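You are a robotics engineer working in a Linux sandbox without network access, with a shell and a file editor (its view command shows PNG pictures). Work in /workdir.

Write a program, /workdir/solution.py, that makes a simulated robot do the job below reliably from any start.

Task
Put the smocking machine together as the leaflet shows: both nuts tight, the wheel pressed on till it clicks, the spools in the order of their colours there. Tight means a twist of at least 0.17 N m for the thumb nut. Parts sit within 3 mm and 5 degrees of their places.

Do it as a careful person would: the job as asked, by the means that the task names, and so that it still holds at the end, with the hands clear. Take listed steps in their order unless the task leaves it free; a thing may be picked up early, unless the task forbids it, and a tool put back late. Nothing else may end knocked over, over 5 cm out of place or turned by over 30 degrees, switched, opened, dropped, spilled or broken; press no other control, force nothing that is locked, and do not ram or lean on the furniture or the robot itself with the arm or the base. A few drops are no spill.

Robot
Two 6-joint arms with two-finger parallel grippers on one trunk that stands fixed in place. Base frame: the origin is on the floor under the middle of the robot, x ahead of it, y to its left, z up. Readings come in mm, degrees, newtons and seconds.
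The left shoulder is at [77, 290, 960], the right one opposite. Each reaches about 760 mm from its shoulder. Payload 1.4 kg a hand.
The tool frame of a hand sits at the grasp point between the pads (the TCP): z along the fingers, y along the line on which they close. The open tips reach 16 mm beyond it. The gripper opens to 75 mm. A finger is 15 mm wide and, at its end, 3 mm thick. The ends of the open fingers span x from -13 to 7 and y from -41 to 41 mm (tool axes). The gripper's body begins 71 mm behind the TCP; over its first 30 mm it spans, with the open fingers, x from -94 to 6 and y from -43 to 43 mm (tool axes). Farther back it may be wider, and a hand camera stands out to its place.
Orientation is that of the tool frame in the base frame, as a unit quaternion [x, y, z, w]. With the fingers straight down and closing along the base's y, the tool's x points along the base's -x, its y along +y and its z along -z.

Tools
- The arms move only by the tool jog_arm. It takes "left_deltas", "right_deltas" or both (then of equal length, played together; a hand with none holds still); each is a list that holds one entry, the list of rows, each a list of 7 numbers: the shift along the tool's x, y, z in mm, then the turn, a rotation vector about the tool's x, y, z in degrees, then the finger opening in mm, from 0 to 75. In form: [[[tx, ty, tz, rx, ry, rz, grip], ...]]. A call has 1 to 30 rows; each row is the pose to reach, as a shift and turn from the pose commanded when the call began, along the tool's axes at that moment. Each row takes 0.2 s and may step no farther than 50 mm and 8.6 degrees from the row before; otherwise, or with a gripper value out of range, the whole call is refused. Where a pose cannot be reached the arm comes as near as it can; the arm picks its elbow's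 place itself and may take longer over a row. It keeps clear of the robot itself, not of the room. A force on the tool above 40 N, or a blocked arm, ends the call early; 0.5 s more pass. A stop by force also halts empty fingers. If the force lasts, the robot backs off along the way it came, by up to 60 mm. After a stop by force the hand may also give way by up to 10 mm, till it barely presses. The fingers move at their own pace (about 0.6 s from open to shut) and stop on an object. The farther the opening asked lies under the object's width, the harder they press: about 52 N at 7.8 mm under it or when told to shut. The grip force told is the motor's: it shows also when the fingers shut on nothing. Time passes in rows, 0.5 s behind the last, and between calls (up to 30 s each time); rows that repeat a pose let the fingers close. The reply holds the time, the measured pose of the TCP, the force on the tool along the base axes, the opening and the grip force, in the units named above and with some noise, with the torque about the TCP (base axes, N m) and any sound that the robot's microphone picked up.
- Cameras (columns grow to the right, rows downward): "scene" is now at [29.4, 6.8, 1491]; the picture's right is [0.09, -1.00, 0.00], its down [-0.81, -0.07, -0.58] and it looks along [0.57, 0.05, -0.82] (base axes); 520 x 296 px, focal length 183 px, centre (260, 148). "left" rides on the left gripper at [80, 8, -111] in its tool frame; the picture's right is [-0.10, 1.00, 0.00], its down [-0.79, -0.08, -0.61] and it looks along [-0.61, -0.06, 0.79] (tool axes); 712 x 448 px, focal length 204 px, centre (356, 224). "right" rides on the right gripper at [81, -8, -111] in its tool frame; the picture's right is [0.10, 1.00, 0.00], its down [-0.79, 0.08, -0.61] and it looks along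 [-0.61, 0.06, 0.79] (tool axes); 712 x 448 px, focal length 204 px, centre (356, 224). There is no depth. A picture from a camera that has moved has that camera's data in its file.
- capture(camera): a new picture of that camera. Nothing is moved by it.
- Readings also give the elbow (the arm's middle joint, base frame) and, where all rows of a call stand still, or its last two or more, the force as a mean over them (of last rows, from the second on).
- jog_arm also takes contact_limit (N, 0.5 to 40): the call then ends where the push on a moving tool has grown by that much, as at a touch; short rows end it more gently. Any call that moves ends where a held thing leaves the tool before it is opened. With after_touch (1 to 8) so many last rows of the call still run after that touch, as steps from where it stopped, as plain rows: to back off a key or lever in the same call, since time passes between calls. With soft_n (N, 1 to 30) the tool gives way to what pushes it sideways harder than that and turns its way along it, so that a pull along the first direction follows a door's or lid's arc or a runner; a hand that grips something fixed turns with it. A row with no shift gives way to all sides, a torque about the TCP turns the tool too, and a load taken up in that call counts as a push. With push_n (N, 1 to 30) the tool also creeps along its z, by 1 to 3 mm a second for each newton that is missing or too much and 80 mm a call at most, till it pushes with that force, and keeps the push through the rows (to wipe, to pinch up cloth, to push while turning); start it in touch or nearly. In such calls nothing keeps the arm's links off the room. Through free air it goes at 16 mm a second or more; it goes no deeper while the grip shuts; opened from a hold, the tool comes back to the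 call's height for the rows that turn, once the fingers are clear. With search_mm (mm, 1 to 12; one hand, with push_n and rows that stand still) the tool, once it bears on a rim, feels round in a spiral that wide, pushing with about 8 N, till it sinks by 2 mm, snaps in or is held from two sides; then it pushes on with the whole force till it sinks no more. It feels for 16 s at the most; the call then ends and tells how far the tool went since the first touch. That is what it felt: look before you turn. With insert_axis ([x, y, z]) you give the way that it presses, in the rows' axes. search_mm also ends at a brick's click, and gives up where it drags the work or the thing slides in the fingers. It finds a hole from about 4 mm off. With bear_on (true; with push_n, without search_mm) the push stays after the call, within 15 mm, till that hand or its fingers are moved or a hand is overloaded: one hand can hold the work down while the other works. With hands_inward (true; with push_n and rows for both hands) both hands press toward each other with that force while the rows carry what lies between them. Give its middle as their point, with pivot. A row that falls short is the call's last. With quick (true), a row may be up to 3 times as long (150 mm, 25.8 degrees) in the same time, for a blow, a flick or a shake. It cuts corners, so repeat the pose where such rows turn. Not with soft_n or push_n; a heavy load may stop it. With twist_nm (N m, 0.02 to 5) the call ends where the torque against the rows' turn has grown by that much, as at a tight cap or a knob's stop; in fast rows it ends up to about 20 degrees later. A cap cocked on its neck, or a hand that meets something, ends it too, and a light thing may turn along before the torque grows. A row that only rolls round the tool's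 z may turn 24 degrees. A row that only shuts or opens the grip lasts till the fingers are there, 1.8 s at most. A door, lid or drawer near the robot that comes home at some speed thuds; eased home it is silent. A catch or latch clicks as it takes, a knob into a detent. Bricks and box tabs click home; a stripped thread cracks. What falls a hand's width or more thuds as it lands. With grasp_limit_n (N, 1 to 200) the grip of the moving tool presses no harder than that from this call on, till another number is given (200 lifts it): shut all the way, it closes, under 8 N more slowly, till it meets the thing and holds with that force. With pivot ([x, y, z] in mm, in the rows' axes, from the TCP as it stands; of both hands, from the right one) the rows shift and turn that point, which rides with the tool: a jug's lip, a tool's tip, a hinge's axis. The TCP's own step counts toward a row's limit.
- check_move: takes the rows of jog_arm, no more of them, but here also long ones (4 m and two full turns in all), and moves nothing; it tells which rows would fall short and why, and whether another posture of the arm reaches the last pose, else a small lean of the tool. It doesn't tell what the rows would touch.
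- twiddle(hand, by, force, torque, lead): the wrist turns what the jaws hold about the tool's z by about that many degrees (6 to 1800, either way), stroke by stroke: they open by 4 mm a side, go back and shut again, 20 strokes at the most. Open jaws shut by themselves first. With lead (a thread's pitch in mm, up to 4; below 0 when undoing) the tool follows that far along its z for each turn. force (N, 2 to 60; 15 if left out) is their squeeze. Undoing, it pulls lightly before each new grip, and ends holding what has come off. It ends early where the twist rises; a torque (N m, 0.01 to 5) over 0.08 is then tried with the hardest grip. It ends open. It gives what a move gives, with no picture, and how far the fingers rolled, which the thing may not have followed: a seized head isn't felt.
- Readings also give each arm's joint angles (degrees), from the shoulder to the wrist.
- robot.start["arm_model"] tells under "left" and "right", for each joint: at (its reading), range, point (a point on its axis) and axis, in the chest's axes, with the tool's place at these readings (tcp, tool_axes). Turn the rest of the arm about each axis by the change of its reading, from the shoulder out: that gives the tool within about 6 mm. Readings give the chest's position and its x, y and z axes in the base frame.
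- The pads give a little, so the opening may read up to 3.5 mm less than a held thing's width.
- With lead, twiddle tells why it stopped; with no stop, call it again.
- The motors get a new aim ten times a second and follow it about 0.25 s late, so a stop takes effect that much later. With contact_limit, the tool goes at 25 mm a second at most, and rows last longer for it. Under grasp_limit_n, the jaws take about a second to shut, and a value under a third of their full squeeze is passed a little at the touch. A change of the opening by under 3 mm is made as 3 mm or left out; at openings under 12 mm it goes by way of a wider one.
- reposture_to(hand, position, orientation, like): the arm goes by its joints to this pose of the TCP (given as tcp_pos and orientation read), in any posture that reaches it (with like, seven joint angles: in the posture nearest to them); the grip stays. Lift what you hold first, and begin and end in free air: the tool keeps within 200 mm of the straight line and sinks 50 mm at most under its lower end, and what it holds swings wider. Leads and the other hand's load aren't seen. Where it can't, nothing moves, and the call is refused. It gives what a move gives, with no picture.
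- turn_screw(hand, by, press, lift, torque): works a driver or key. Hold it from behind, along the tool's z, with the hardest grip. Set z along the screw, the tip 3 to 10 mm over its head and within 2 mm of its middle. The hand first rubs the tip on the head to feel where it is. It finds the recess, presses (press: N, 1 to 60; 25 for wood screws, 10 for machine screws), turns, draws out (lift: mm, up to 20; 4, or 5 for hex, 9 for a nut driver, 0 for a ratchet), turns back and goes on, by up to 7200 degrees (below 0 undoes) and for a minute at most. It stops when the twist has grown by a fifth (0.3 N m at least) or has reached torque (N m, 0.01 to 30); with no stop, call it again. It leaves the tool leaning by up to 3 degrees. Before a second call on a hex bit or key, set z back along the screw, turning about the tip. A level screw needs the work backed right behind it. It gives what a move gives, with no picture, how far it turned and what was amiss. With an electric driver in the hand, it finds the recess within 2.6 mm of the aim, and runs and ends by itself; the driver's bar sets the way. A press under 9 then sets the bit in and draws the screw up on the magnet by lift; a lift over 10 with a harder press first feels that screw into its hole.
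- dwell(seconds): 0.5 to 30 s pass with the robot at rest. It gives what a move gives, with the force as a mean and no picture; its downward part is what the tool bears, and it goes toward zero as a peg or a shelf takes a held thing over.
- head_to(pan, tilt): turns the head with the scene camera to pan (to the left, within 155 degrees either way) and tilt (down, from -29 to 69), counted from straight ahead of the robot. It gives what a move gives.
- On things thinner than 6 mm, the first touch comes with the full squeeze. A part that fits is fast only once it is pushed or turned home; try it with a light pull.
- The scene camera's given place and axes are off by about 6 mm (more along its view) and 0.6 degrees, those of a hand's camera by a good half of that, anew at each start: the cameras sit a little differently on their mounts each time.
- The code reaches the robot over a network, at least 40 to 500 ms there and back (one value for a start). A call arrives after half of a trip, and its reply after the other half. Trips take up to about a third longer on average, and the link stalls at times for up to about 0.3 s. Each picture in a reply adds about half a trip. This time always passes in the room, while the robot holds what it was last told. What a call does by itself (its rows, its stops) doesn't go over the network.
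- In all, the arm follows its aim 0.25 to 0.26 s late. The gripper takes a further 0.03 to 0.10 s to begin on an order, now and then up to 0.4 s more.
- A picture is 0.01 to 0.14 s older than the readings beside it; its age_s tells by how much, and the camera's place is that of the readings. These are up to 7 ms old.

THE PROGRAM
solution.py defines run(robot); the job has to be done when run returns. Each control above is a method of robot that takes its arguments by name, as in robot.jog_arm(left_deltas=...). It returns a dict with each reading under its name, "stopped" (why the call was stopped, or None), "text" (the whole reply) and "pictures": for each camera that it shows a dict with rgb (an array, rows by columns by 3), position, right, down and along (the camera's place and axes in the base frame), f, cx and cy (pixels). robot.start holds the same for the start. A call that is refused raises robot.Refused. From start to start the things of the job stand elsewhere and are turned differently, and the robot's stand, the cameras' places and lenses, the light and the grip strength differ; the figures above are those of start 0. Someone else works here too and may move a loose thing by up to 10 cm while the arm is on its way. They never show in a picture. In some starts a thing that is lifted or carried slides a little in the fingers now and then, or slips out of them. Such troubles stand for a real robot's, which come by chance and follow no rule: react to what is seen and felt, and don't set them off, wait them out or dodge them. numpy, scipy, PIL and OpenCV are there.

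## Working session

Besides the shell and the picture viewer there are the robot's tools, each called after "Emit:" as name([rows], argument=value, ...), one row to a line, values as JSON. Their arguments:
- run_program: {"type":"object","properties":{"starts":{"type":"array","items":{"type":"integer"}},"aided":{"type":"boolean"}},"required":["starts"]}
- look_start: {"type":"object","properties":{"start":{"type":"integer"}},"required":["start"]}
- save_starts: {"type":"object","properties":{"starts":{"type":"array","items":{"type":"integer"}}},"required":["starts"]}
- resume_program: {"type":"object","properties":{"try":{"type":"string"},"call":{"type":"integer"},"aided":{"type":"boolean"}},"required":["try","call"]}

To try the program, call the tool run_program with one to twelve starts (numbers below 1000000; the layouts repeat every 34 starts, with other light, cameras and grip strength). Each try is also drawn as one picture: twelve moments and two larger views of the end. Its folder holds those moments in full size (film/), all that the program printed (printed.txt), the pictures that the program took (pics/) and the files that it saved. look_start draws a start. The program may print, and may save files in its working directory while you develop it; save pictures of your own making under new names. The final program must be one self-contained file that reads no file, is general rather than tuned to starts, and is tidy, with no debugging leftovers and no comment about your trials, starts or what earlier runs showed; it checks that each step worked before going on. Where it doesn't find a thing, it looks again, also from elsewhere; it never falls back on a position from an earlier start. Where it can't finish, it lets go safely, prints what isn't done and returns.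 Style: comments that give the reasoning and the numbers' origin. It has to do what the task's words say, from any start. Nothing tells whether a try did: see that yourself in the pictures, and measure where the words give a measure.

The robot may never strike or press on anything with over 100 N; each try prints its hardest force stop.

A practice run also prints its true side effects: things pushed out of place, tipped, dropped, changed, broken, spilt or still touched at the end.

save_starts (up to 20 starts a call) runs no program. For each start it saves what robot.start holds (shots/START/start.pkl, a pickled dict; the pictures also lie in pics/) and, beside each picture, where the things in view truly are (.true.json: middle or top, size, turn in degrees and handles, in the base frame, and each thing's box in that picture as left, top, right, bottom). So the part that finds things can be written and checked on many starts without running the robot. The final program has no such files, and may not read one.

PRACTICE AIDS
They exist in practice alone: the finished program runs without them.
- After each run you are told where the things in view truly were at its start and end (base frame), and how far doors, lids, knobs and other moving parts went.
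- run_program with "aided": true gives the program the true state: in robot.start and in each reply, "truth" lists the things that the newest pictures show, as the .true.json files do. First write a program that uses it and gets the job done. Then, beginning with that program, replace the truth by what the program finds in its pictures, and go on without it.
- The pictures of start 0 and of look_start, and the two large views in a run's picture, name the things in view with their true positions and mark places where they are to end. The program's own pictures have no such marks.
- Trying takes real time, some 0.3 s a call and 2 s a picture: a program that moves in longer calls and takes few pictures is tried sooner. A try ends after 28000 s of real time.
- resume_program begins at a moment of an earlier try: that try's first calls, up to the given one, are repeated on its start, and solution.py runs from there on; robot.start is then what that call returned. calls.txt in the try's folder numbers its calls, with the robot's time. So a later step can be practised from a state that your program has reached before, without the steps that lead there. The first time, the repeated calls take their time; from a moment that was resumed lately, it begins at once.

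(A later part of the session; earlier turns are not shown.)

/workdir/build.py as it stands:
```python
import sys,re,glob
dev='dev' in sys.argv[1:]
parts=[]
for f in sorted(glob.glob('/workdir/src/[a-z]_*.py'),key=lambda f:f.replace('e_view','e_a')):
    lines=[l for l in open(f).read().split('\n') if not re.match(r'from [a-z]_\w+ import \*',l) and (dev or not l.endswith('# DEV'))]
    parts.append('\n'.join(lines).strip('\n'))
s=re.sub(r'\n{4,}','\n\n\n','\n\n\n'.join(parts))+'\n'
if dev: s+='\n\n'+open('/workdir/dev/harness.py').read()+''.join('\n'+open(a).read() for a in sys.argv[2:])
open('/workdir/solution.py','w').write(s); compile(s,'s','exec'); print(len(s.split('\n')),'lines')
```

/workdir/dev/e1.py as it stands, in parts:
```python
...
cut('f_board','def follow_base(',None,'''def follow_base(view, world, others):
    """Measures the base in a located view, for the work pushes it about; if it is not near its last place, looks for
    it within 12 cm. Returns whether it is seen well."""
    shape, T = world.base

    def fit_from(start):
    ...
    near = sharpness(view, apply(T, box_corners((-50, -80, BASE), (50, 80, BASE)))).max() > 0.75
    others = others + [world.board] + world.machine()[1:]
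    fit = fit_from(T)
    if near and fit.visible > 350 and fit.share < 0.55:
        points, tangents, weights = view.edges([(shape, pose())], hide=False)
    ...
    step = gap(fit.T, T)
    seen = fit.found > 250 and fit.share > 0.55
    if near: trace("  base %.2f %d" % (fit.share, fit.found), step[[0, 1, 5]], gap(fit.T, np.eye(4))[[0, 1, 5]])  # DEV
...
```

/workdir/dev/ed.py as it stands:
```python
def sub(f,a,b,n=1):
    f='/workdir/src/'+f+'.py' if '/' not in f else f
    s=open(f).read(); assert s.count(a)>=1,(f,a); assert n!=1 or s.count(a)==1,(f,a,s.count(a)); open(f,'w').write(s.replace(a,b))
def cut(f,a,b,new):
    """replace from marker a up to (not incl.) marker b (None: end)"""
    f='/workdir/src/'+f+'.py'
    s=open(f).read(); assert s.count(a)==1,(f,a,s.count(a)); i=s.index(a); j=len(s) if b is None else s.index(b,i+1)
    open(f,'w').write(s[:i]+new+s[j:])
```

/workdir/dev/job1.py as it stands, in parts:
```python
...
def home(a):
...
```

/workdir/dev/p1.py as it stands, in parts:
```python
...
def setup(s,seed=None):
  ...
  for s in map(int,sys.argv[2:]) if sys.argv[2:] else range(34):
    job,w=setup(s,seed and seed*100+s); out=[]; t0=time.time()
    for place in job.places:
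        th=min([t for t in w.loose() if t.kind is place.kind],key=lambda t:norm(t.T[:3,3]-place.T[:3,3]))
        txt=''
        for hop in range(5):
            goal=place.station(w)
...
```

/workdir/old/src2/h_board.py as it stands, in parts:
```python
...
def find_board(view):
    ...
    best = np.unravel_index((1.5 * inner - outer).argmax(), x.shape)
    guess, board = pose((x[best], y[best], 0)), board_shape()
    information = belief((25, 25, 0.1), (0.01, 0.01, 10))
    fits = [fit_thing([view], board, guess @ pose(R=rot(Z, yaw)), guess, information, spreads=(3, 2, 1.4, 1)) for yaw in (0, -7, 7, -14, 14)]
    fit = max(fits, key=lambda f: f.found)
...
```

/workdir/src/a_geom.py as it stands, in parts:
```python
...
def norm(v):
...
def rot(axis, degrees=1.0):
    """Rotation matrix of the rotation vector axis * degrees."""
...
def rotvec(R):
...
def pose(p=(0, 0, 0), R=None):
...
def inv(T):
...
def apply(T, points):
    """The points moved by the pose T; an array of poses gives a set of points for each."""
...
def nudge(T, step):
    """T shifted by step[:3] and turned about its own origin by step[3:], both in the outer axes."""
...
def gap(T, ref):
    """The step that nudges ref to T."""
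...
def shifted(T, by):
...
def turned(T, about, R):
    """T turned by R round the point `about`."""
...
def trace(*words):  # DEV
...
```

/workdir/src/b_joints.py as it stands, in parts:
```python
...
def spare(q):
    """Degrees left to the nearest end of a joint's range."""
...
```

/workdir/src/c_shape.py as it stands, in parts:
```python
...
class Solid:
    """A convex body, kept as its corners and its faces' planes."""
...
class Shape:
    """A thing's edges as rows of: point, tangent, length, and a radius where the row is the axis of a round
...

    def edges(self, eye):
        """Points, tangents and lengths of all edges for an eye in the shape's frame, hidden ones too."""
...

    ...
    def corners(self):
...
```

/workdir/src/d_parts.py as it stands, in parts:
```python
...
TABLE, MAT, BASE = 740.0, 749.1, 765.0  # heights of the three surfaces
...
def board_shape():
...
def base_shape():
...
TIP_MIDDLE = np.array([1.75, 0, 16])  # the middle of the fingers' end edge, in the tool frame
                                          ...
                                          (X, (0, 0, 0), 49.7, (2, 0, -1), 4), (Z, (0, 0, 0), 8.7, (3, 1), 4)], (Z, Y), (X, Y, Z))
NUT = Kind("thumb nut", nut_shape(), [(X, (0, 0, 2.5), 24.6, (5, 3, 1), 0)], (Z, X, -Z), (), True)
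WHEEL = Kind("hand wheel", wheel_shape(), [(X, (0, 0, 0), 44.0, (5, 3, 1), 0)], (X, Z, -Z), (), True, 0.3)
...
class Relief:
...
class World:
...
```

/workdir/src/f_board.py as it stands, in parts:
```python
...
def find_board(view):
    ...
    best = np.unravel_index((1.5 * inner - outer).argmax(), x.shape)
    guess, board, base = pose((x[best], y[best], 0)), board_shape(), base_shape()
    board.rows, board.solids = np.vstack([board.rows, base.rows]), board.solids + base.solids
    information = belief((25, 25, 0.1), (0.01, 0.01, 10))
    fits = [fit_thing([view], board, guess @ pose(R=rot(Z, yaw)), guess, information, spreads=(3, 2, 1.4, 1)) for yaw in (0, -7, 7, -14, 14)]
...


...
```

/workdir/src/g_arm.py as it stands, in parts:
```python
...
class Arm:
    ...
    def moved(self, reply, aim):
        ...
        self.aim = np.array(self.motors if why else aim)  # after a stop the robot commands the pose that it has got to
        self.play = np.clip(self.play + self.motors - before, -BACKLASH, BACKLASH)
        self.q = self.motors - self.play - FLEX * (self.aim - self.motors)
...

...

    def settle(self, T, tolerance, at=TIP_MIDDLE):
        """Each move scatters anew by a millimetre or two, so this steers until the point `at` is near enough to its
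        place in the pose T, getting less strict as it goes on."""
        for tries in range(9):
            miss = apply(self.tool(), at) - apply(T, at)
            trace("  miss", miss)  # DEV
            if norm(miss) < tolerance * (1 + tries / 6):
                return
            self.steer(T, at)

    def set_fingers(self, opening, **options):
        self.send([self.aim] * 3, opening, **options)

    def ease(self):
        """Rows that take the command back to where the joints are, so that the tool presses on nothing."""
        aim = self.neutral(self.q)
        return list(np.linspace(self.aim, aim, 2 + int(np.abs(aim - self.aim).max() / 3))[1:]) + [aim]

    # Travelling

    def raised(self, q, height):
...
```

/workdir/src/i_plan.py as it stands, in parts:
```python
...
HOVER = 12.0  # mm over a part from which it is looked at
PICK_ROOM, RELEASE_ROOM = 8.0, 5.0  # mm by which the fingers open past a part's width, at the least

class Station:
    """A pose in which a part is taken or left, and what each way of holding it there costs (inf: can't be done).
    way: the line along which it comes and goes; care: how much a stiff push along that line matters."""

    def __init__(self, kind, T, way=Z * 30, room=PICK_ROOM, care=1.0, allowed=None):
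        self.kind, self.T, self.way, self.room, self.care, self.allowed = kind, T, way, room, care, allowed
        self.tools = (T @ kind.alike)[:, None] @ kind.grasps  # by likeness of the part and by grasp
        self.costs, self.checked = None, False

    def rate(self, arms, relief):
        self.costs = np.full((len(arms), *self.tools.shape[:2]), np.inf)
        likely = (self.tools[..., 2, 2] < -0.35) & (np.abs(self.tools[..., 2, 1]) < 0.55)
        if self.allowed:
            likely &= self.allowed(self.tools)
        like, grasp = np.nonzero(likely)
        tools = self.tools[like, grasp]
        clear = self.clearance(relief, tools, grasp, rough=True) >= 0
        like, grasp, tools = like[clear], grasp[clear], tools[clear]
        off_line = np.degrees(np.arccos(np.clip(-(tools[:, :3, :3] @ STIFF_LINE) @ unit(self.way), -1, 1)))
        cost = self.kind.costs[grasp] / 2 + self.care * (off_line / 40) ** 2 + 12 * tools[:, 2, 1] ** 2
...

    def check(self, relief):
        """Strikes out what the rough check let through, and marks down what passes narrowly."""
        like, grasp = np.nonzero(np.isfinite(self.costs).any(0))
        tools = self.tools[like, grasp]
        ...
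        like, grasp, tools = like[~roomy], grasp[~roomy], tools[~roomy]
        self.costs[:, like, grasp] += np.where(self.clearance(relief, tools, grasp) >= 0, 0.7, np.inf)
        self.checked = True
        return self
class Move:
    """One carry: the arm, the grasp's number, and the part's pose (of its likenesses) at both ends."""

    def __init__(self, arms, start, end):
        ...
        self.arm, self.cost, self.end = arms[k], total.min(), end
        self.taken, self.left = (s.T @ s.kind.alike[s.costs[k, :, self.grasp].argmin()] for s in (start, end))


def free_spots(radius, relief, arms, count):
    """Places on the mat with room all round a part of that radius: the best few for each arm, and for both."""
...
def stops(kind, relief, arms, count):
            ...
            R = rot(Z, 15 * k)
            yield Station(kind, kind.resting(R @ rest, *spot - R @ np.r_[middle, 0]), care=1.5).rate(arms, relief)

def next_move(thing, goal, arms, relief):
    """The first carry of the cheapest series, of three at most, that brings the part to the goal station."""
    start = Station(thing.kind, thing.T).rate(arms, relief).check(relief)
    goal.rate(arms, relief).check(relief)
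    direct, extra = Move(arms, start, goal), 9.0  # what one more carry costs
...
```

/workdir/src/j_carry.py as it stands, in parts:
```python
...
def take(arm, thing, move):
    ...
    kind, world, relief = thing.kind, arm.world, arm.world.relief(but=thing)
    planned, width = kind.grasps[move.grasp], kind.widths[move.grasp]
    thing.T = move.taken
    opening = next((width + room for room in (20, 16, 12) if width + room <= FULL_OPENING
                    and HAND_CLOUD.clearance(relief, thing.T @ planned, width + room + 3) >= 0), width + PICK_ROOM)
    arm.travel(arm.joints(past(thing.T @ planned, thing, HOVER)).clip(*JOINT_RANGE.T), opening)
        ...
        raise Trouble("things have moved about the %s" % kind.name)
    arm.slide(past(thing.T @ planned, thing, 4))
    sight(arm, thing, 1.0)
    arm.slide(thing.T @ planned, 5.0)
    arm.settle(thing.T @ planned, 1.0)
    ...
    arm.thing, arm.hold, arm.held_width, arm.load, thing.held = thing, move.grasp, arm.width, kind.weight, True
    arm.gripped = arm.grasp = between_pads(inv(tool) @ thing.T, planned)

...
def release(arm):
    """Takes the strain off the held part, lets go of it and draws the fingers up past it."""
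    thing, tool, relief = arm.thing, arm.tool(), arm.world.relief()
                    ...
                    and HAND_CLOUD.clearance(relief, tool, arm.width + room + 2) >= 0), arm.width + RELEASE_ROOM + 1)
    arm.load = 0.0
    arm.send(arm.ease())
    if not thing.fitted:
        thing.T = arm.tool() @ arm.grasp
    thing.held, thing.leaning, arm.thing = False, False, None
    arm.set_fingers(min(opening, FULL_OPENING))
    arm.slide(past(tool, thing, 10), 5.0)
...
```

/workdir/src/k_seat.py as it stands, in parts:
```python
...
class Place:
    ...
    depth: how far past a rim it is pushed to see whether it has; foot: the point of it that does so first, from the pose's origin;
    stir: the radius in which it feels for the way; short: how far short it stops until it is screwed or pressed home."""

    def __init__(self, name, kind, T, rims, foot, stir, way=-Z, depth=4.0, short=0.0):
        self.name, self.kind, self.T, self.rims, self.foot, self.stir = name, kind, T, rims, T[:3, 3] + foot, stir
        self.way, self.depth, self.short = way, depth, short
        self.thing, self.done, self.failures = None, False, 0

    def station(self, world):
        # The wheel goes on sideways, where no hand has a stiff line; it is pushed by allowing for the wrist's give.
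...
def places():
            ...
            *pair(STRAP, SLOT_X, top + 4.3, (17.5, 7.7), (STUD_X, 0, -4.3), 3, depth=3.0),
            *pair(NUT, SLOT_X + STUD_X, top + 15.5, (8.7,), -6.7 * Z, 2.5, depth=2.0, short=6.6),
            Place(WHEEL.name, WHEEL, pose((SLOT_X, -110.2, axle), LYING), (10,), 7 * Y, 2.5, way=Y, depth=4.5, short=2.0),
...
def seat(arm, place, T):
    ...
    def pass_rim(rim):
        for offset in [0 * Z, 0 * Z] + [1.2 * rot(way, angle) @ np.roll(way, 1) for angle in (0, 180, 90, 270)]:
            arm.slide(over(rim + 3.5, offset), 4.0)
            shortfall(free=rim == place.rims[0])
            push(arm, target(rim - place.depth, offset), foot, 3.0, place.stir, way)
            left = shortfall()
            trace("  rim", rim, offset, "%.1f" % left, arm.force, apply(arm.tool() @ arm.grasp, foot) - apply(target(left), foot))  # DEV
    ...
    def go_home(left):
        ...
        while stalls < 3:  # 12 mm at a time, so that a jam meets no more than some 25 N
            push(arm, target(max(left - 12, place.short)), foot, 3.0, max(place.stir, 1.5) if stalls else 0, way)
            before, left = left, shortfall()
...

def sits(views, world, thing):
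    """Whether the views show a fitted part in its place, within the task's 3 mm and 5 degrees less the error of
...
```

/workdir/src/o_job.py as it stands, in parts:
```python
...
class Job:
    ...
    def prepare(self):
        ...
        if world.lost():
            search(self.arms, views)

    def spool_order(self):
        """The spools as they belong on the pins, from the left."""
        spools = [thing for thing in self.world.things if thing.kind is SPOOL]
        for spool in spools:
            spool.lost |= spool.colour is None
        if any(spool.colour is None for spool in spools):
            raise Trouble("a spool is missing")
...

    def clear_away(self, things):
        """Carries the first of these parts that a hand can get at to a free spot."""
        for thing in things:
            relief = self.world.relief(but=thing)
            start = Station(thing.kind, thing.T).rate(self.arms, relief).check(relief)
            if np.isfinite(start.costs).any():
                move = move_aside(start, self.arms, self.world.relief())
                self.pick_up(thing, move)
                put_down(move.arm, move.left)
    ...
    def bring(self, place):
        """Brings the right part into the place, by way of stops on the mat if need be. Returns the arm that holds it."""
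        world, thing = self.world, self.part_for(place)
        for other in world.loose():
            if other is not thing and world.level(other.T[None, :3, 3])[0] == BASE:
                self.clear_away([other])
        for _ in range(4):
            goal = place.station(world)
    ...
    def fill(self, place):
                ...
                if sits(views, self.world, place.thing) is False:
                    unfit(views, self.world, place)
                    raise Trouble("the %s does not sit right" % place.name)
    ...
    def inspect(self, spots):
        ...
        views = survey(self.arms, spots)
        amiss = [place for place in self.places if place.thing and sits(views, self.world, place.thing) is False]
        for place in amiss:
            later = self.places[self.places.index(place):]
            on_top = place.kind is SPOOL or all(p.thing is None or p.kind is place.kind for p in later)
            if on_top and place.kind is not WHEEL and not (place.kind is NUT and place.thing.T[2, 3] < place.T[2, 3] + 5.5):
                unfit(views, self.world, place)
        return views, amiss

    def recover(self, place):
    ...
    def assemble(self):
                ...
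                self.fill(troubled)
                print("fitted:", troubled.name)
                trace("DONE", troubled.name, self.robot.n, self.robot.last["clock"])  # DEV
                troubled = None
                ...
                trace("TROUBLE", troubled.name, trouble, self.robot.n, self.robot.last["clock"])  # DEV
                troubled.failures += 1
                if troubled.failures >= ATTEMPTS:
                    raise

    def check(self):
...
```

```bash
cd /workdir; export OMP_NUM_THREADS=1; grep -n "TROUBLE" runs/030_start123/trace.txt | head -5; python v.py /tmp/a.png 0.9 $(python dev/pic.py 030_start109 364 378 380 343); grep -h "^sits" runs/030_start1*/trace.txt | awk '{k=$2; n[k]++} END{for(k in n) print k,n[k]}'; grep -B1 "^DONE" runs/030_start1*/trace.txt | grep sits | cut -d: -f2- | cut -c24-140
```

```text
94:TROUBLE right cheek the cheek jams 90 218.8
219:TROUBLE right bearing block the bearing block is not where it was 190 450.3
446:TROUBLE left top strap stopped in row 8 (right hand): the held thing left the tool; the commanded pose is now the measured one 371 863.7
752:TROUBLE left thumb nut the machine's base is not to be seen 597 1482.3
794:TROUBLE left thumb nut the machine's base is not to be seen 632 1590.4
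drive 26
cheek 52
thumb 24
bearing 51
top 76
.txt-sits cheek 0.68 471 [ 1.09 -1.55  0.36 -0.9  -0.93 -1.76] [ 25. -85. 753.]
.txt-sits cheek 0.69 373 [-1.    0.85 -0.57  0.8   0.83  0.13] [ 25.  85. 753.]
.txt-sits drive roller 0.77 488 [-0.48 -1.05  0.83 -0.96 -0.   -0.1 ] [ 24.93   0.74 786.99]
.txt-sits bearing block 0.79 130 [ 0.66 -0.15  0.34  0.28  0.69  0.16] [ 24.67 -85.14 799.99]
.txt-sits bearing block 0.65 168 [-0.1   0.33 -0.35 -0.39 -0.51 -0.04] [ 24.82  84.86 799.99]
.txt-sits top roller 0.67 598 [-0.9  -0.28  1.34 -1.    0.    0.13] [ 25.06   0.63 812.99]
.txt-sits top strap 0.89 235 [-0.4   0.12 -0.02 -0.79 -0.13  0.11] [ 25.14 -84.37 824.29]
.txt-sits top strap 0.87 232 [ 0.22 -0.46  0.   -1.04 -0.5   0.04] [ 25.63  84.83 824.29]
.txt-sits cheek 0.78 539 [-0.85 -0.45  0.73 -0.16 -0.04 -0.34] [ 25.07 -84.67 753.  ]
.txt-sits cheek 0.77 435 [ 0.25 -0.14  0.75  0.02 -0.66 -0.15] [ 25.12  84.71 753.  ]
.txt-sits drive roller 0.76 581 [-0.19 -1.71  0.77 -0.95 -0.   -0.09] [ 24.87   0.6  787.  ]
.txt-sits bearing block 0.69 199 [ 0.79  0.56 -0.54  1.76 -0.05 -0.04] [ 24.88 -85.02 800.  ]
.txt-sits bearing block 0.62 486 [-0.62  0.81 -0.38 -0.93  0.24  0.39] [ 25.82  84.45 799.99]
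.txt-sits top roller 0.76 661 [-0.03 -0.57 -0.51  0.24 -0.    0.08] [ 24.97   0.28 812.99]
.txt-sits top strap 0.91 244 [-0.09 -0.04  0.2  -0.29  0.17 -0.1 ] [ 25.3  -84.76 824.29]
.txt-sits top strap 0.88 231 [-0.01 -0.38 -0.47 -0.16 -0.16 -0.22] [ 25.19  85.24 824.29]
.txt-sits cheek 0.73 414 [-0.55  0.22 -0.58  0.08  0.17  0.66] [ 25.01 -84.81 753.  ]
.txt-sits cheek 0.72 508 [-0.07 -0.94 -0.49 -0.17  0.85 -1.31] [ 25.05  84.59 753.  ]
.txt-sits drive roller 0.77 545 [-0.2  -0.72 -0.09  0.06  0.    0.12] [ 25.28   0.14 786.99]
.txt-sits bearing block 0.65 168 [-1.19  0.03  1.02  3.85  0.83 -1.15] [ 25.21 -84.86 799.99]
.txt-sits bearing block 0.82 126 [ 0.53  0.22 -0.22  0.04  0.51  1.13] [ 25.36  85.14 799.99]
.txt-sits top roller 0.73 1477 [-0.43 -2.07  0.25  0.2  -0.01  0.29] [ 25.28   0.14 812.99]
.txt-sits top strap 0.89 271 [ 0.23  0.26 -0.14  0.09  0.17  0.25] [ 25.45 -85.3  824.29]
.txt-sits top strap 0.74 643 [ 1.42  0.67 -0.06 -0.26 -0.47  0.02] [ 25.11  85.07 824.29]Traceback (most recent call last):
  File "/workdir/dev/pic.py", line 13, in <module>
    n,*c=a.split(':'); print(':'.join([m[int(n)]]+c))
                                       ~^^^^^^^^
KeyError: 380
```

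View /tmp/a.png

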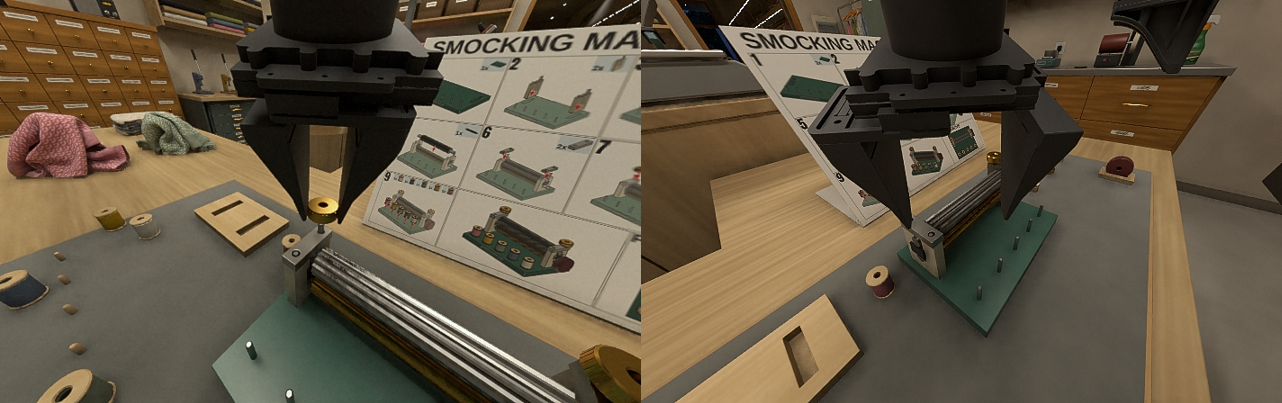

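```bash
cd /workdir/dev; cp -r ../src ../old/src4; cat > e2.py <<'EOF'
from ed import *
# the machine as one shape
sub('c_shape','''    def edges(self, eye):''','''    def add(self, shape, T):
        rows = shape.rows
        self.rows = np.vstack([self.rows, np.c_[apply(T, rows[:, :3]), rows[:, 3:6] @ T[:3, :3].T, rows[:, 6:]]])
        self.solids += [Solid(apply(T, solid.corners)) for solid in shape.solids]

    def edges(self, eye):''')
sub('f_board','''    guess, board, base = pose((x[best], y[best], 0)), board_shape(), base_shape()
    board.rows, board.solids = np.vstack([board.rows, base.rows]), board.solids + base.solids
''','''    guess, board = pose((x[best], y[best], 0)), board_shape()
    board.add(base_shape(), np.eye(4))
''')
sub('f_board','''    """Measures the base in a located view, for the work pushes it about; if it is not near its last place, looks for
    it within 12 cm. Returns whether it is seen well."""
    shape, T = world.base
''','''    """Measures the base, with all that is fitted to it, in a located view, for the work may push it about; if it is
    not near its last place, looks for it within 12 cm. Returns whether it is seen well."""
    shape, T = Shape(), world.base[1]
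    for part, at in world.machine():
        shape.add(part, inv(T) @ at)
''')
sub('f_board','''others = others + [world.board] + world.machine()[1:]''','''others = others + [world.board]''')
sub('f_board','''    if near and fit.visible > 350 and fit.share < 0.55:''','''    if near and fit.visible > 350 and fit.share < 0.5:''')
sub('f_board','''[::3]
        steps''','''
        some = some[::len(some) // 300 + 1]
        steps''')
sub('f_board','''seen = fit.found > 250 and fit.share > 0.55''','''seen = fit.found > 250 and fit.share > 0.5''')
# commands after a stop
sub('g_arm','''        self.play = np.clip(''','''        self.free_moves *= not why
        self.play = np.clip(''')
cut('g_arm','    def settle(','    def set_fingers(','''    def settle(self, T, tolerance, at=TIP_MIDDLE):
        """Each move scatters anew by a millimetre or two, so this steers until the point `at` is near enough to its
        place in the pose T, getting less strict as it goes on. What two misses have in common is no scatter: either
        the command is not what it is thought to be, or the hand meets something."""
        before, allowed = 0 * Z, 0 * Z
        for tries in range(9):
            miss = apply(self.tool(), at) - apply(T, at)
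            trace("  miss", miss)  # DEV
            if norm(miss) < tolerance * (1 + tries / 6):
                return
            if miss @ before > 5 and norm(allowed) < 10:
                allowed = allowed + (miss + before) / 3
                self.aim[:3] += np.linalg.solve(self.slopes(self.q, at)[:3, :3], (miss + before) / 3)
            before = miss
            self.steer(T, at)
        if norm(apply(self.tool(), at) - apply(T, at)) > tolerance + 3:
            self.free_moves = 0
            raise Trouble("the %s hand does not get to its place" % self.name)

''')
sub('j_carry','''    arm.slide(past(thing.T @ planned, thing, 4))
''','''    arm.slide(past(thing.T @ planned, thing, 4))
    arm.settle(past(thing.T @ planned, thing, 4), 2.8)
''')
sub('j_carry','''    """Takes the strain off the held part, lets go of it and draws the fingers up past it."""''',
'''    """Lets go of the held part while still bearing on it, and draws the fingers up past it."""''')
sub('j_carry','''    arm.load = 0.0
    arm.send(arm.ease())
    if not thing.fitted:
        thing.T = arm.tool() @ arm.grasp
    thing.held, thing.leaning, arm.thing = False, False, None
''','''    if not thing.fitted:
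        thing.T = tool @ arm.grasp
    thing.held, thing.leaning, arm.thing, arm.load = False, False, None, 0.0
''')
sub('k_seat','''            arm.slide(over(rim + 3.5, offset), 4.0)
''','''            arm.slide(over(rim + 3.5, offset), 4.0)
            if rim == place.rims[0]:
                arm.settle(over(rim + 3.5, offset), 2.8, apply(arm.grasp, foot))
''')
sub('k_seat','''foot, 3.0, max(place.stir, 1.5) if stalls else 0, way)''','''foot, place.force, max(place.stir, 1.5) if stalls else 0, way)''')
sub('k_seat','''way=-Z, depth=4.0, short=0.0):''','''way=-Z, depth=4.0, short=0.0, force=3.0):''')
sub('k_seat','''self.way, self.depth, self.short = way, depth, short''','''self.way, self.depth, self.short, self.force = way, depth, short, force''')
sub('k_seat','''how far short it stops until it is screwed or pressed home."""''','''how far short it stops until it is screwed or pressed home;
    force: the last push in N, each of which stands for about a millimetre of the arm's give."""''')
sub('k_seat','''depth=2.0, short=6.6)''','''depth=2.0, short=6.6, force=6.0)''')
EOF
python e2.py; export OMP_NUM_THREADS=1; cat > p4.py <<'EOF'
from p1 import *
job,w=setup(2,102)
for place in job.places[:6]:
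    th=min([t for t in w.loose() if t.kind is place.kind],key=lambda t:norm(t.T[:3,3]-place.T[:3,3])); th.T=place.T; th.fitted=True
for th in w.things:
    if th.kind is STRAP:
        relief=w.relief(but=th); g=Station(STRAP,th.T)
        likely=(g.tools[...,2,2]<-0.35)&(np.abs(g.tools[...,2,1])<0.55); like,grasp=np.nonzero(likely); tools=g.tools[like,grasp]
        c=g.clearance(relief,tools,grasp); print(th.T[:3,3],rotvec(th.T),job.arms[0].error[:6])
        for a in job.arms:
            over=tools.copy(); over[:,2,3]+=g.rise(tools)+HOVER
            q=a.joints(np.array([tools,shifted(tools,g.way),over])); sp=spare(q)
            k=np.argsort(-np.minimum(sp.min(0)-2,c*3))[:4]
            for i in k: print(a.name,'clr %.1f'%c[i],sp[:,i].round(),q[0,i].round(),'w',STRAP.widths[grasp[i]],'z',tools[i,:3,2].round(2))
EOF
python p4.py
```

```text
[-184.  326.  753.] [ 0.  0. 32.] [ 0.25  1.63  0.61 -3.02 -0.71  2.41]
left clr 4.7 [18. 19. 18.] [  8.  15. 157. -29. 118.  29.] w 14.5 z [ 0.6   0.37 -0.71]
left clr 4.7 [18. 19. 18.] [  8.  15. 157. -29. 118.  29.] w 14.5 z [ 0.6   0.37 -0.71]
left clr 4.5 [22. 23. 22.] [  6.  14. 153. -20. 114.  29.] w 14.5 z [ 0.55  0.34 -0.77]
left clr 4.5 [22. 23. 22.] [  6.  14. 153. -20. 114.  29.] w 14.5 z [ 0.55  0.34 -0.77]
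right clr -8.4 [-8. -8. -8.] [ 70.  83.  30.  14. 118.  28.] w 14.5 z [ 0.69  0.43 -0.57]
right clr -8.4 [-8. -8. -8.] [ 70.  83.  30.  14. 118.  28.] w 14.5 z [ 0.69  0.43 -0.57]
right clr 4.0 [-23. -23. -23.] [  68.   85.   15.   67.   94. -141.] w 14.5 z [ 0.15  0.09 -0.98]
right clr -0.9 [-23. -23. -23.] [60. 88. 15. 91. 79. 30.] w 14.5 z [-0.29 -0.18 -0.94]
[ 71. 131. 753.] [  -0.   -0. -160.] [ 0.25  1.63  0.61 -3.02 -0.71  2.41]
left clr 1.4 [2. 2. 2.] [  6.  72.  43.  54.  68. 116.] w 49.7 z [ 0.14 -0.4  -0.91]
left clr 1.4 [2. 2. 2.] [  6.  72.  43.  54.  68. 116.] w 49.7 z [ 0.14 -0.4  -0.91]
left clr 1.4 [2. 2. 2.] [  6.  72.  43.  54.  68. 116.] w 49.7 z [ 0.14 -0.4  -0.91]
left clr 1.4 [2. 2. 2.] [  6.  72.  43.  54.  68. 116.] w 49.7 z [ 0.14 -0.4  -0.91]
right clr 1.4 [-23. -23. -23.] [37. 85. 15. 71. 89. 21.] w 14.5 z [ 0.08  0.03 -1.  ]
right clr -1.2 [-23. -23. -23.] [ 34.  90.  15. 104.  80.  16.] w 14.5 z [-0.54 -0.2  -0.82]
right clr -2.0 [-23. -23. -23.] [ 34.  90.  15. 104.  80.  16.] w 14.5 z [-0.54 -0.2  -0.82]
right clr -0.0 [-23. -23. -23.] [ 34.  91.  15. 108.  79.  15.] w 14.5 z [-0.6  -0.22 -0.77]
```

```bash
cd /workdir/dev; cat > e3.py <<'EOF'
from ed import *
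sub('i_plan','''PICK_ROOM, RELEASE_ROOM''','''LEEWAY = 1.5  # mm of the hand's margins that are given up as a last resort
PICK_ROOM, RELEASE_ROOM''')
sub('i_plan','''grasp, rough=True) >= 0
        like, grasp, tools = like[clear], grasp[clear], tools[clear]
''','''grasp, rough=True) >= -self.leeway
        like, grasp, tools = like[clear], grasp[clear], tools[clear]
''')
sub('i_plan','''room=PICK_ROOM, care=1.0, allowed=None):
        self.kind, self.T, self.way, self.room, self.care, self.allowed = kind, T, way, room, care, allowed''',
'''room=PICK_ROOM, care=1.0, leeway=LEEWAY):
        self.kind, self.T, self.way, self.room, self.care, self.leeway = kind, T, way, room, care, leeway''')
sub('i_plan','''        likely = (self.tools[..., 2, 2] < -0.35) & (np.abs(self.tools[..., 2, 1]) < 0.55)
        if self.allowed:
            likely &= self.allowed(self.tools)
        like, grasp = np.nonzero(likely)
''','''        like, grasp = np.nonzero((self.tools[..., 2, 2] < -0.35) & (np.abs(self.tools[..., 2, 1]) < 0.55))
''')
sub('i_plan','''        self.costs[:, like, grasp] += np.where(self.clearance(relief, tools, grasp) >= 0, 0.7, np.inf)
''','''        clearance = self.clearance(relief, tools, grasp)
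        self.costs[:, like, grasp] += np.select([clearance >= 0, clearance >= -self.leeway], [0.7, 14 - 4 * clearance], np.inf)
''')
sub('i_plan','''care=1.5).rate''','''care=1.5, leeway=0).rate''')
cut('k_seat','def sits(',None,'''def near_enough(T, home):
    """The task's 3 mm and 5 degrees, less a little for the error of seeing."""
    miss = gap(T, home)
    return norm(miss[:3]) < 2.8 and norm(miss[3:]) < 4.5


def sits(views, world, thing, covered=False):
    """Whether the views show a fitted part in its place; None if they show too little of it. A light part may hang
    higher than it should, unless later parts cover it."""
    others = world.bodies(but=thing)
    views = best_views(views, apply(thing.T, thing.kind.corners.mean(0)), [], 3)
    starts = [shifted(thing.T, Z * height) for height in ((0,) if covered or thing.kind.weight > 0.5 else (0, 4, 8))]
    fits = [fit_thing(views, thing.kind.shape, T, T, belief((1.5, 1.5, 1), 2), others) for T in starts]
    fit = fits[0] if fits[0].share > max(f.share for f in fits) - 0.08 else best_fit(fits)
    trace("sits", thing.kind.name, "%.2f %d" % (fit.share, fit.visible), gap(fit.T, thing.T), np.array([f.share for f in fits]), thing.T[:3, 3])  # DEV
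    return bool(fit.share > 0.45 and near_enough(fit.T, thing.T)) if fit.visible > 50 else None


def find_hanging(views, world, place, thing):
    """Looks for a part in its place, or hanging askew over it; if it is not there, it is lost."""
    others, home = world.bodies(but=thing), place.pose(world)
    tilts = np.array([0 * X, X, -X, Y, -Y]) * 12
    starts = [nudge(home, np.r_[-place.way * short, tilt]) for short in (0, 5, 10, 16, 23) for tilt in tilts]
    fit = best_fit([fit_thing(views, thing.kind.shape, T, T, belief(3, 8), others, (4, 2.5, 1.5, 1, 0.8)) for T in starts])
    trace("hanging", thing.kind.name, "%.2f %d" % (fit.share, fit.visible), gap(fit.T, home))  # DEV
    place.thing, place.done = None, False
    thing.T, thing.fitted, thing.leaning, thing.lost = fit.T, False, True, fit.share < 0.58 or fit.found < 80
''')
sub('k_seat','''    def station(self, world):''','''    def pose(self, world):
        """The part's pose once it is seated."""
        return shifted(world.base[1] @ self.T, -self.way * self.short)

    def station(self, world):''')
sub('o_job','unfit(views, self.world, place)','find_hanging(views, self.world, place, place.thing)',0)
sub('o_job','''        amiss = [place for place in self.places if place.thing and sits(views, self.world, place.thing) is False]
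        for place in amiss:
            later = self.places[self.places.index(place):]
            on_top = place.kind is SPOOL or all(p.thing is None or p.kind is place.kind for p in later)
            if on_top and place.kind is not WHEEL and not (place.kind is NUT and place.thing.T[2, 3] < place.T[2, 3] + 5.5):
                find_hanging(views, self.world, place, place.thing)
        return views, amiss
''','''        filled, amiss = [place for place in self.places if place.thing], []
        for place in filled:
            covered = place.kind is not filled[-1].kind
            if sits(views, self.world, place.thing, covered) is not False:
                continue
            views += look_round(self.arms, place.thing.T[:3, 3])
            if sits(views[-3:], self.world, place.thing, covered) is False:
                amiss.append(place)
                screwed_on = place.kind is NUT and place.thing.T[2, 3] < place.T[2, 3] + 5.5
                if not (covered or screwed_on or place.kind is WHEEL):
                    find_hanging(views[-3:], self.world, place, place.thing)
        return views, amiss
''')
sub('o_job','''            search(self.arms, views)

    def assemble''','''            search(self.arms, views)
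        thing = next((t for t in self.world.lost() if t.kind is place.kind), None)
        if thing and not place.thing:  # it may have slipped from the fingers into its place
            find_hanging(look_round(self.arms, place.T[:3, 3]), self.world, place, thing)
            if not thing.lost and near_enough(thing.T, place.pose(self.world)):
                thing.T, thing.fitted, place.thing = place.pose(self.world), True, thing

    def assemble''')
sub('o_job','''        """Carries the first of these parts that a hand can get at to a free spot."""
        for thing in things:
            relief = self.world.relief(but=thing)
            start = Station(thing.kind, thing.T).rate(self.arms, relief).check(relief)
            if np.isfinite(start.costs).any():
                move = move_aside(start, self.arms, self.world.relief())
''','''        """Carries the first of these parts that a hand can get at to a free spot."""
        for thing in things:
            relief = self.world.relief(but=thing)
            start = Station(thing.kind, thing.T).rate(self.arms, relief).check(relief)
            if np.isfinite(start.costs).any():
                move = move_aside(start, self.arms, Relief(self.to_come(), self.world.relief()))
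''')
sub('o_job','''    def clear_away(self, things):''','''    def to_come(self, before=None):
        """The parts as they will stand in the machine: all of them, or those that go in before that kind."""
        places = itertools.takewhile(lambda place: place.kind is not before, self.places)
        return [(place.kind.shape, place.pose(self.world)) for place in places]

    def make_room(self):
        """Moves parts off the base, and away from where the growing machine would keep the hands from them."""
        world = self.world
        for thing in world.loose():
            if world.level(thing.T[None, :3, 3])[0] == BASE:
                self.clear_away([thing])
            elif not self.places[0].thing and thing.kind.weight < 0.3 and norm(thing.T[:2, 3]) < 230:
                reliefs = [Relief([world.base] + bodies, world.ground) for bodies in ([], self.to_come(thing.kind))]
                now, later = (Station(thing.kind, thing.T).rate(self.arms, relief).check(relief).costs.min() for relief in reliefs)
                if later > now + 5:
                    self.clear_away([thing])

    def clear_away(self, things):''')
sub('o_job','''        world, thing = self.world, self.part_for(place)
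        for other in world.loose():
            if other is not thing and world.level(other.T[None, :3, 3])[0] == BASE:
                self.clear_away([other])
''','''        self.make_room()
        world, thing = self.world, self.part_for(place)
''')
sub('o_job','''            if world.level(thing.T[None, :3, 3])[0] == BASE:''','''            if world.level(thing.T[None, :3, 3])[0] == BASE and not thing.leaning:''')
EOF
python e3.py; cd ..; python build.py dev; cd dev; python - <<'EOF'
import re
s=open('p1.py').read()
s=s.replace("job,w=setup(s,seed and seed*100+s); out=[]; t0=time.time()","""job,w=setup(s,seed and seed*100+s); out=[]; t0=time.time()
    def clear(things):
        th=things[0]; relief=w.relief(but=th); m=move_aside(Station(th.kind,th.T).rate(job.arms,relief).check(relief),job.arms,Relief(job.to_come(),w.relief()))
        out.append('[%s %s->%s %.0f]'%(th.kind.name,th.T[:2,3].round(),m.left[:2,3].round(),m.cost)); th.T=m.left
    job.clear_away=clear; job.make_room()""")
s=s.replace("        th=min([t for t in w.loose() if t.kind is place.kind],key=","        if not [t for t in w.loose() if t.kind is place.kind]: out.append('?'); continue\n        th=min([t for t in w.loose() if t.kind is place.kind],key=")
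open('p1.py','w').write(s)
EOF
export OMP_NUM_THREADS=1; (timeout 550 python p1.py 1 2 15 23 24 25 26 27 > /tmp/p1a.txt 2>&1 &  timeout 550 python p1.py 1 28 29 30 31 32 33 > /tmp/p1b.txt 2>&1; wait); cat /tmp/p1a.txt /tmp/p1b.txt
```

```text
2573 lines
2 [top strap [ 71. 131.]->[-150.    0.] 2] 11lr 1l 4r 13lr 3l 6r 2r 2l 2r 6r 3r 2l 0l 1l 1l 2l 62s
15 8l 1l 1r 11lr 3l 1r 1r 2l 1r 43rr 3r 0l 2l 1l 1l 2l 46s
23 7l 1l 4r 11l 3l 6r 12lr 2l 2r 7r 3r 1l 0l 1l 11l 11l 24s
24 2l 0l 3r 4l 2l 4r 3l ? 1r 2l 3r 0l 1l 0l 0l 0l 23s
25 9l 1l 4r 12l 4l 6r 13lr !FAIL(left top strap start [0 0] goal [138  32]) 2r !FAIL(left thumb nut start [0 0] goal [552 150]) 3r 0l 0l 1l 1l 2l 40s
26 1l 0l 0r 17lr 2l 0r 6l 26ll 0r 0l 3r 0l 0l 0l 0l 0l 47s
27 9l 1l 1r 11lr 3l 1r 11lr 2l 1r 3r 3r 0l 0l 1l 1l 2l 36s
28 9lr 2l 1r 6r 4l 1r 8r ? 0r 2r 3r 0r 0r 1l 3l 5l 45s
29 3l 0l 0r 4r 2l 0r 6l 1l 0r 0l 3r 0l 0l 0l 0l 0l 28s
30 3l 0l 1r 5l 2l 1r 4l 25ll 0r 2l 3r 0l 0l 0l 0l 0l 30s
31 3l 0l 0r 7l 2l 0r 2r 1l 0r 1r 3r 0l 0l 0l 0l 9l 29s
32 9l 1l 4r 10l 3l 6r 14lr 5l 2r 6r 3r 0l 0l 1l 1l 2l 25s
33 3r 2l 0r 11lr 4l 0r 1r 1r 0r 0r 3r 1l 0r 0r 2r 6l 35s
```

```bash
cd /workdir/dev; export OMP_NUM_THREADS=1; cat > p4.py <<'EOF'
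from p1 import *
s=int(sys.argv[1])
job,w=setup(s,100+s)
for t in w.things: print(t.kind.name,t.T[:3,3].round(),t.T[2,:3].round(1),end='; ')
print()
for place in job.places[:6]:
    th=min([t for t in w.loose() if t.kind is place.kind],key=lambda t:norm(t.T[:3,3]-place.T[:3,3])); th.T=place.T; th.fitted=True
for th in w.things:
    if th.kind in (STRAP,NUT):
        relief=w.relief(but=th); g=Station(th.kind,th.T)
        likely=(g.tools[...,2,2]<-0.35)&(np.abs(g.tools[...,2,1])<0.55); like,grasp=np.nonzero(likely); tools=g.tools[like,grasp]
        c=g.clearance(relief,tools,grasp); print(th.kind.name,th.T[:3,3],rotvec(th.T),job.arms[0].error[:6])
        for a in job.arms:
            over=tools.copy(); over[:,2,3]+=g.rise(tools)+HOVER
            q=a.joints(np.array([tools,shifted(tools,g.way),over])); sp=spare(q)
            k=np.argsort(-np.minimum(sp.min(0)-2,c*3))[:1]
            for i in k: print(a.name,'clr %.1f'%c[i],sp[:,i].round(),q[0,i].round(),'w',th.kind.widths[grasp[i]],'z',tools[i,:3,2].round(2))
EOF
python p4.py 25; ls ../shots/25/pics ../shots/25; cd ..; python v.py /tmp/a.png 2.2 shots/25/pics/*scene.png
```

```text
cheek [ 50. 285. 751.] [0. 0. 1.]; bearing block [-137.  326.  756.] [0. 0. 1.]; top strap [100. 331. 753.] [0. 0. 1.]; cheek [ 50. 215. 751.] [0. 0. 1.]; bearing block [-37. 463. 747.] [0. 0. 1.]; top strap [ 26. 161. 753.] [0. 0. 1.]; drive roller [   0. -250.  767.] [0. 1. 0.]; top roller [  70. -250.  767.] [0. 1. 0.]; spool [-130.  200.  764.] [0. 0. 1.]; spool [-75. 392. 764.] [0. 0. 1.]; spool [-72. 170. 764.] [0. 0. 1.]; spool [-116.  475.  755.] [0. 0. 1.]; spool [-94. 273. 764.] [0. 0. 1.]; thumb nut [-136. -121.  756.] [0. 0. 1.]; thumb nut [ 141. -313.  752.] [0. 1. 0.]; hand wheel [-124. -320.  773.] [0. 1. 0.]; 
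top strap [100. 331. 753.] [ 0.  0. 88.] [-0.68 -1.63 -0.13 -1.17 -1.02 -1.55]
left clr -5.0 [10.  7.  9.] [-3. 71. 48. 35. 88. -3.] w 49.7 z [ 0.5  -0.02 -0.87]
right clr 1.4 [-24. -24. -24.] [ 47.  88.  14.  72.  82. -36.] w 14.5 z [ 0.01  0.26 -0.97]
top strap [ 26. 161. 753.] [  0.   0. 148.] [-0.68 -1.63 -0.13 -1.17 -1.02 -1.55]
left clr 1.4 [21. 19. 20.] [ 15.  64.  59.  36.  84. -15.] w 14.5 z [ 0.36 -0.22 -0.91]
right clr -2.0 [-24. -24. -24.] [  40.   87.   14.   88.   78. -105.] w 14.5 z [-0.22  0.14 -0.97]
thumb nut [-136. -121.  756.] [  0.   0. 102.] [-0.68 -1.63 -0.13 -1.17 -1.02 -1.55]
left clr 5.1 [23. 21. 22.] [50. 63. 61. 34. 92.  3.] w 24.6 z [ 0.28 -0.31 -0.91]
right clr 7.4 [35. 30. 33.] [25. 52. 80. 53. 92. 17.] w 24.6 z [ 0.  0. -1.]
thumb nut [ 141. -313.  752.] [89.96 -3.14 -3.14] [-0.68 -1.63 -0.13 -1.17 -1.02 -1.55]
left clr -8.1 [-24. -24. -24.] [ 35.  93.  14.  72.  52. 130.] w 24.6 z [-0.32 -0.55 -0.77]
right clr -8.4 [7. 5. 6.] [  4.  75.  45.  35.  96. -79.] w 24.6 z [ 0.5  -0.03 -0.87]
../shots/25:
pics
start.pkl

../shots/25/pics:
000_left.json
000_left.png
000_left.true.json
000_right.json
000_right.png
000_right.true.json
000_scene.json
000_scene.png
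000_scene.true.json
```

View /tmp/a.png

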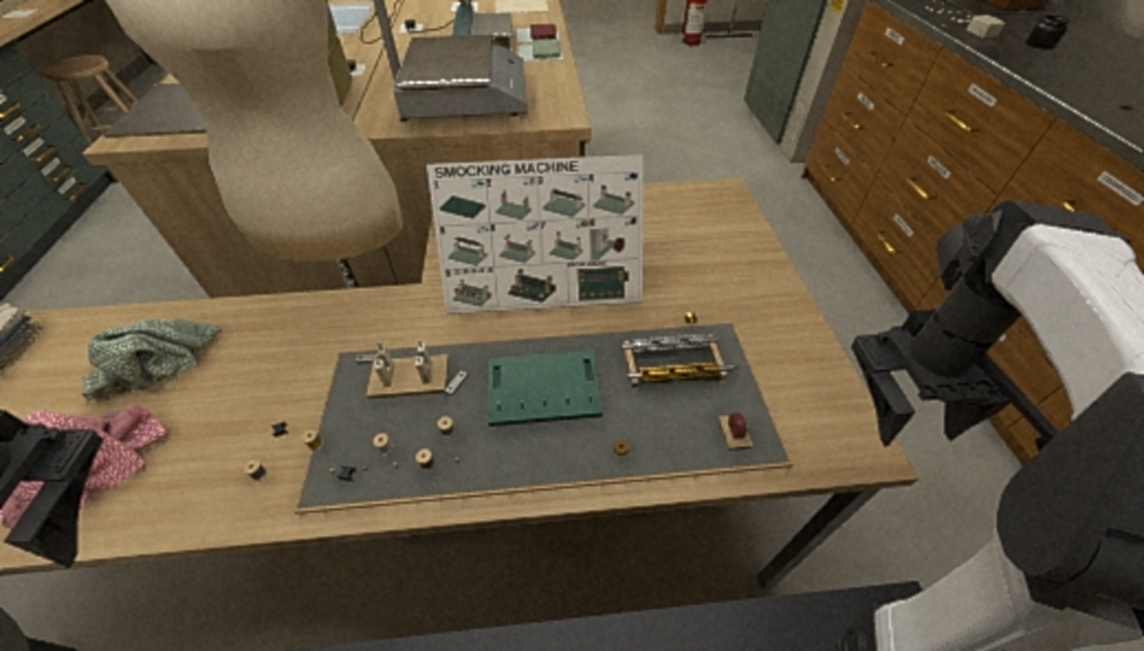

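```bash
cd /workdir/dev; cat > e4.py <<'EOF'
from ed import *
sub('d_parts','''[(X, (0, 0, 2.5), 24.6, (5, 3, 1), 0)], (Z, X, -Z)''','''[(X, (0, 0, 2.5), 24.6, (5, 3, 1), 0), (Z, (0, 0, 0), 13.4, (3, 1), 4)], (Z, X, -Z)''')
sub('i_plan','''care: how much a stiff push along that line matters."""''','''care: how much a stiff push along that line matters;
    tip: a turn that the fingers give to the part as they shut."""''')
sub('i_plan','''care=1.0, leeway=LEEWAY):''','''care=1.0, leeway=LEEWAY, tip=np.eye(3)):''')
sub('i_plan','''self.tools = (T @ kind.alike)[:, None] @ kind.grasps''','''self.tools = (turned(T, T[:3, 3], tip) @ kind.alike)[:, None] @ kind.grasps''')
sub('i_plan','''    """One carry: the arm, the grasp's number, and the part's pose (of its likenesses) at both ends."""''',
'''    """One carry: the arm, the grasp's number, the part's pose (of its likenesses) at both ends, and the tool's pose
    in the part's frame before the fingers shut."""''')
sub('i_plan','''        self.taken, self.left = (s.T @ s.kind.alike[s.costs[k, :, self.grasp].argmin()] for s in (start, end))
''','''        first, last = (s.costs[k, :, self.grasp].argmin() for s in (start, end))
        self.taken, self.left = start.T @ start.kind.alike[first], end.T @ end.kind.alike[last]
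        self.approach = inv(self.taken) @ start.tools[first, self.grasp]


def pick_station(thing, arms, relief):
    """The station at which a loose part is taken. Far out, where no hand stands upright, the fingers may have to come
    leaning across it; a light part follows them."""
    station = Station(thing.kind, thing.T).rate(arms, relief).check(relief)
    if station.costs.min() < 14 or thing.kind.weight > 0.5:
        return station
    tips = [rot(axis, angle) for axis in thing.T[:3, :3].T if abs(axis[2]) < 0.5 for angle in (-14, 14)]
    tipped = [Station(thing.kind, thing.T, tip=tip).rate(arms, relief).check(relief) for tip in tips]
    return min([station] + tipped, key=lambda s: s.costs.min() + 10 * (s is not station))
''')
sub('i_plan','''    start = Station(thing.kind, thing.T).rate(arms, relief).check(relief)
    goal.rate''','''    start = pick_station(thing, arms, relief)
    goal.rate''')
sub('o_job','''            relief = self.world.relief(but=thing)
            start = Station(thing.kind, thing.T).rate(self.arms, relief).check(relief)
''','''            start = pick_station(thing, self.arms, self.world.relief(but=thing))
''')
sub('j_carry','''    planned, width = kind.grasps[move.grasp], kind.widths[move.grasp]''','''    planned, width = move.approach, kind.widths[move.grasp]''')
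sub('j_carry','''between_pads(inv(tool) @ thing.T, planned)''','''between_pads(inv(tool) @ thing.T, kind.grasps[move.grasp])''')
EOF
python e4.py; cd ..; python build.py dev; cd dev; export OMP_NUM_THREADS=1; (timeout 550 python p1.py 1 25 21 > /tmp/p1a.txt 2>&1 &  timeout 550 python p1.py 2 25 15 > /tmp/p1b.txt 2>&1; wait); cat /tmp/p1a.txt /tmp/p1b.txt
```

```text
2587 lines
25 9l 1l 4r 12l 4l 6r 13lr !FAIL(left top strap start [0 0] goal [138  32]) 2r 21rl 3r 0l 0l 1l 1l 2l 41s
21 7r 6l 2r 12lr 8l 4r 5r 34llr 1r 17rr 4r 0r 5l 5l 9l 9lr 64s
25 9l 1l 4r 11l 4l 6r 13lr !FAIL(left top strap start [0 0] goal [138  32]) 2r 21rl 3r 0l 0l 1l 1l 2l 40s
15 8l 1l 1r 11lr 3l 1r 1r 2l 1r 43rr 3r 0l 2l 1l 1l 2l 44s
```

```bash
cd /workdir/dev; cat > e5.py <<'EOF'
from ed import *
sub('i_plan','''    tip: a turn that the fingers give to the part as they shut."""''','''    askew: degrees by which the fingers turn the part round the upright as they shut."""''')
sub('i_plan','''leeway=LEEWAY, tip=np.eye(3)):''','''leeway=LEEWAY, askew=0):''')
sub('i_plan','''        self.tools = (turned(T, T[:3, 3], tip) @ kind.alike)[:, None] @ kind.grasps  # by likeness of the part and by grasp
''','''        self.tools = (T @ kind.alike)[:, None] @ kind.grasps  # by likeness of the part and by grasp
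        if askew:
            tips = apply(self.tools, [TIP_MIDDLE])[..., 0, :]
            self.tools = pose(R=rot(Z, askew)) @ self.tools
            self.tools[..., :3, 3] += tips - apply(self.tools, [TIP_MIDDLE])[..., 0, :]
''')
cut('i_plan','def pick_station','def free_spots','''def pick_station(thing, arms, relief):
    """The station at which a loose part is taken. Where no hand can come square to it, one may come askew and wider
    open; a light part follows the shutting fingers."""
    station = Station(thing.kind, thing.T).rate(arms, relief).check(relief)
    if station.costs.min() < 14 or thing.kind.weight > 0.5:
        return station
    others = [Station(thing.kind, thing.T, room=2 * PICK_ROOM, askew=angle).rate(arms, relief).check(relief) for angle in (-28, 28)]
    return min([station] + others, key=lambda s: s.costs.min() + 10 * (s is not station))


''')
sub('i_plan','''        self.approach = inv(self.taken) @ start.tools[first, self.grasp]''','''        self.approach, self.room = inv(self.taken) @ start.tools[first, self.grasp], start.room''')
sub('i_plan','''and the tool's pose
    in the part's frame before the fingers shut."""''','''and the tool's pose
    in the part's frame and the fingers' least room before they shut."""''')
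sub('j_carry','''for room in (20, 16, 12) if width + room <= FULL_OPENING
                    and HAND_CLOUD.clearance(relief, thing.T @ planned, width + room + 3) >= 0), width + PICK_ROOM)''','''for room in (20, 16, 12) if move.room < room <= FULL_OPENING - width
                    and HAND_CLOUD.clearance(relief, thing.T @ planned, width + room + 3) >= 0), width + move.room)''')
EOF
python e5.py; cd ..; python build.py dev; cd dev; export OMP_NUM_THREADS=1; (timeout 550 python p1.py 1 25 > /tmp/p1a.txt 2>&1 &  timeout 550 python p1.py 2 25 > /tmp/p1b.txt 2>&1; wait); cat /tmp/p1a.txt /tmp/p1b.txt
```

```text
2590 lines
25 9l 1l 4r 12l 4l 6r 13lr 18ll 2r 21rl 3r 0l 0l 1l 1l 2l 37s
25 9l 1l 4r 11l 4l 6r 13lr 17ll 2r 21rl 3r 0l 0l 1l 1l 2l 39s
```

```bash
cd /workdir/dev; cat > e6.py <<'EOF'
from ed import *
sub('o_job','''                troubled.failures += 1
''','''                troubled.failures += 1
                if troubled.failures >= 4 and troubled.kind in (NUT, WHEEL, SPOOL): troubled.done = True; print("SKIP"); continue  # DEV
                if troubled.failures >= 5: raise  # DEV
''')
sub('o_job','''                    raise

    def check''','''                    raise
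            except Exception:  # DEV
                print("CRASH", traceback.format_exc()[-700:]); troubled.done = True  # DEV
                if troubled.kind not in (NUT, WHEEL, SPOOL) or troubled.failures > 90: raise  # DEV
                troubled.failures += 50  # DEV

    def check''')
sub('o_job','''                print("fitted:", troubled.name)
''','''                print("fitted:", troubled.name)
''')
EOF
python e6.py; cd ..; sed -i 's/if dev: s+=/if dev: s=s.replace("""print("fitted:", troubled.name)""","pass")\nif dev: s+=/' build.py; python build.py dev
```

```text
2596 lines
```

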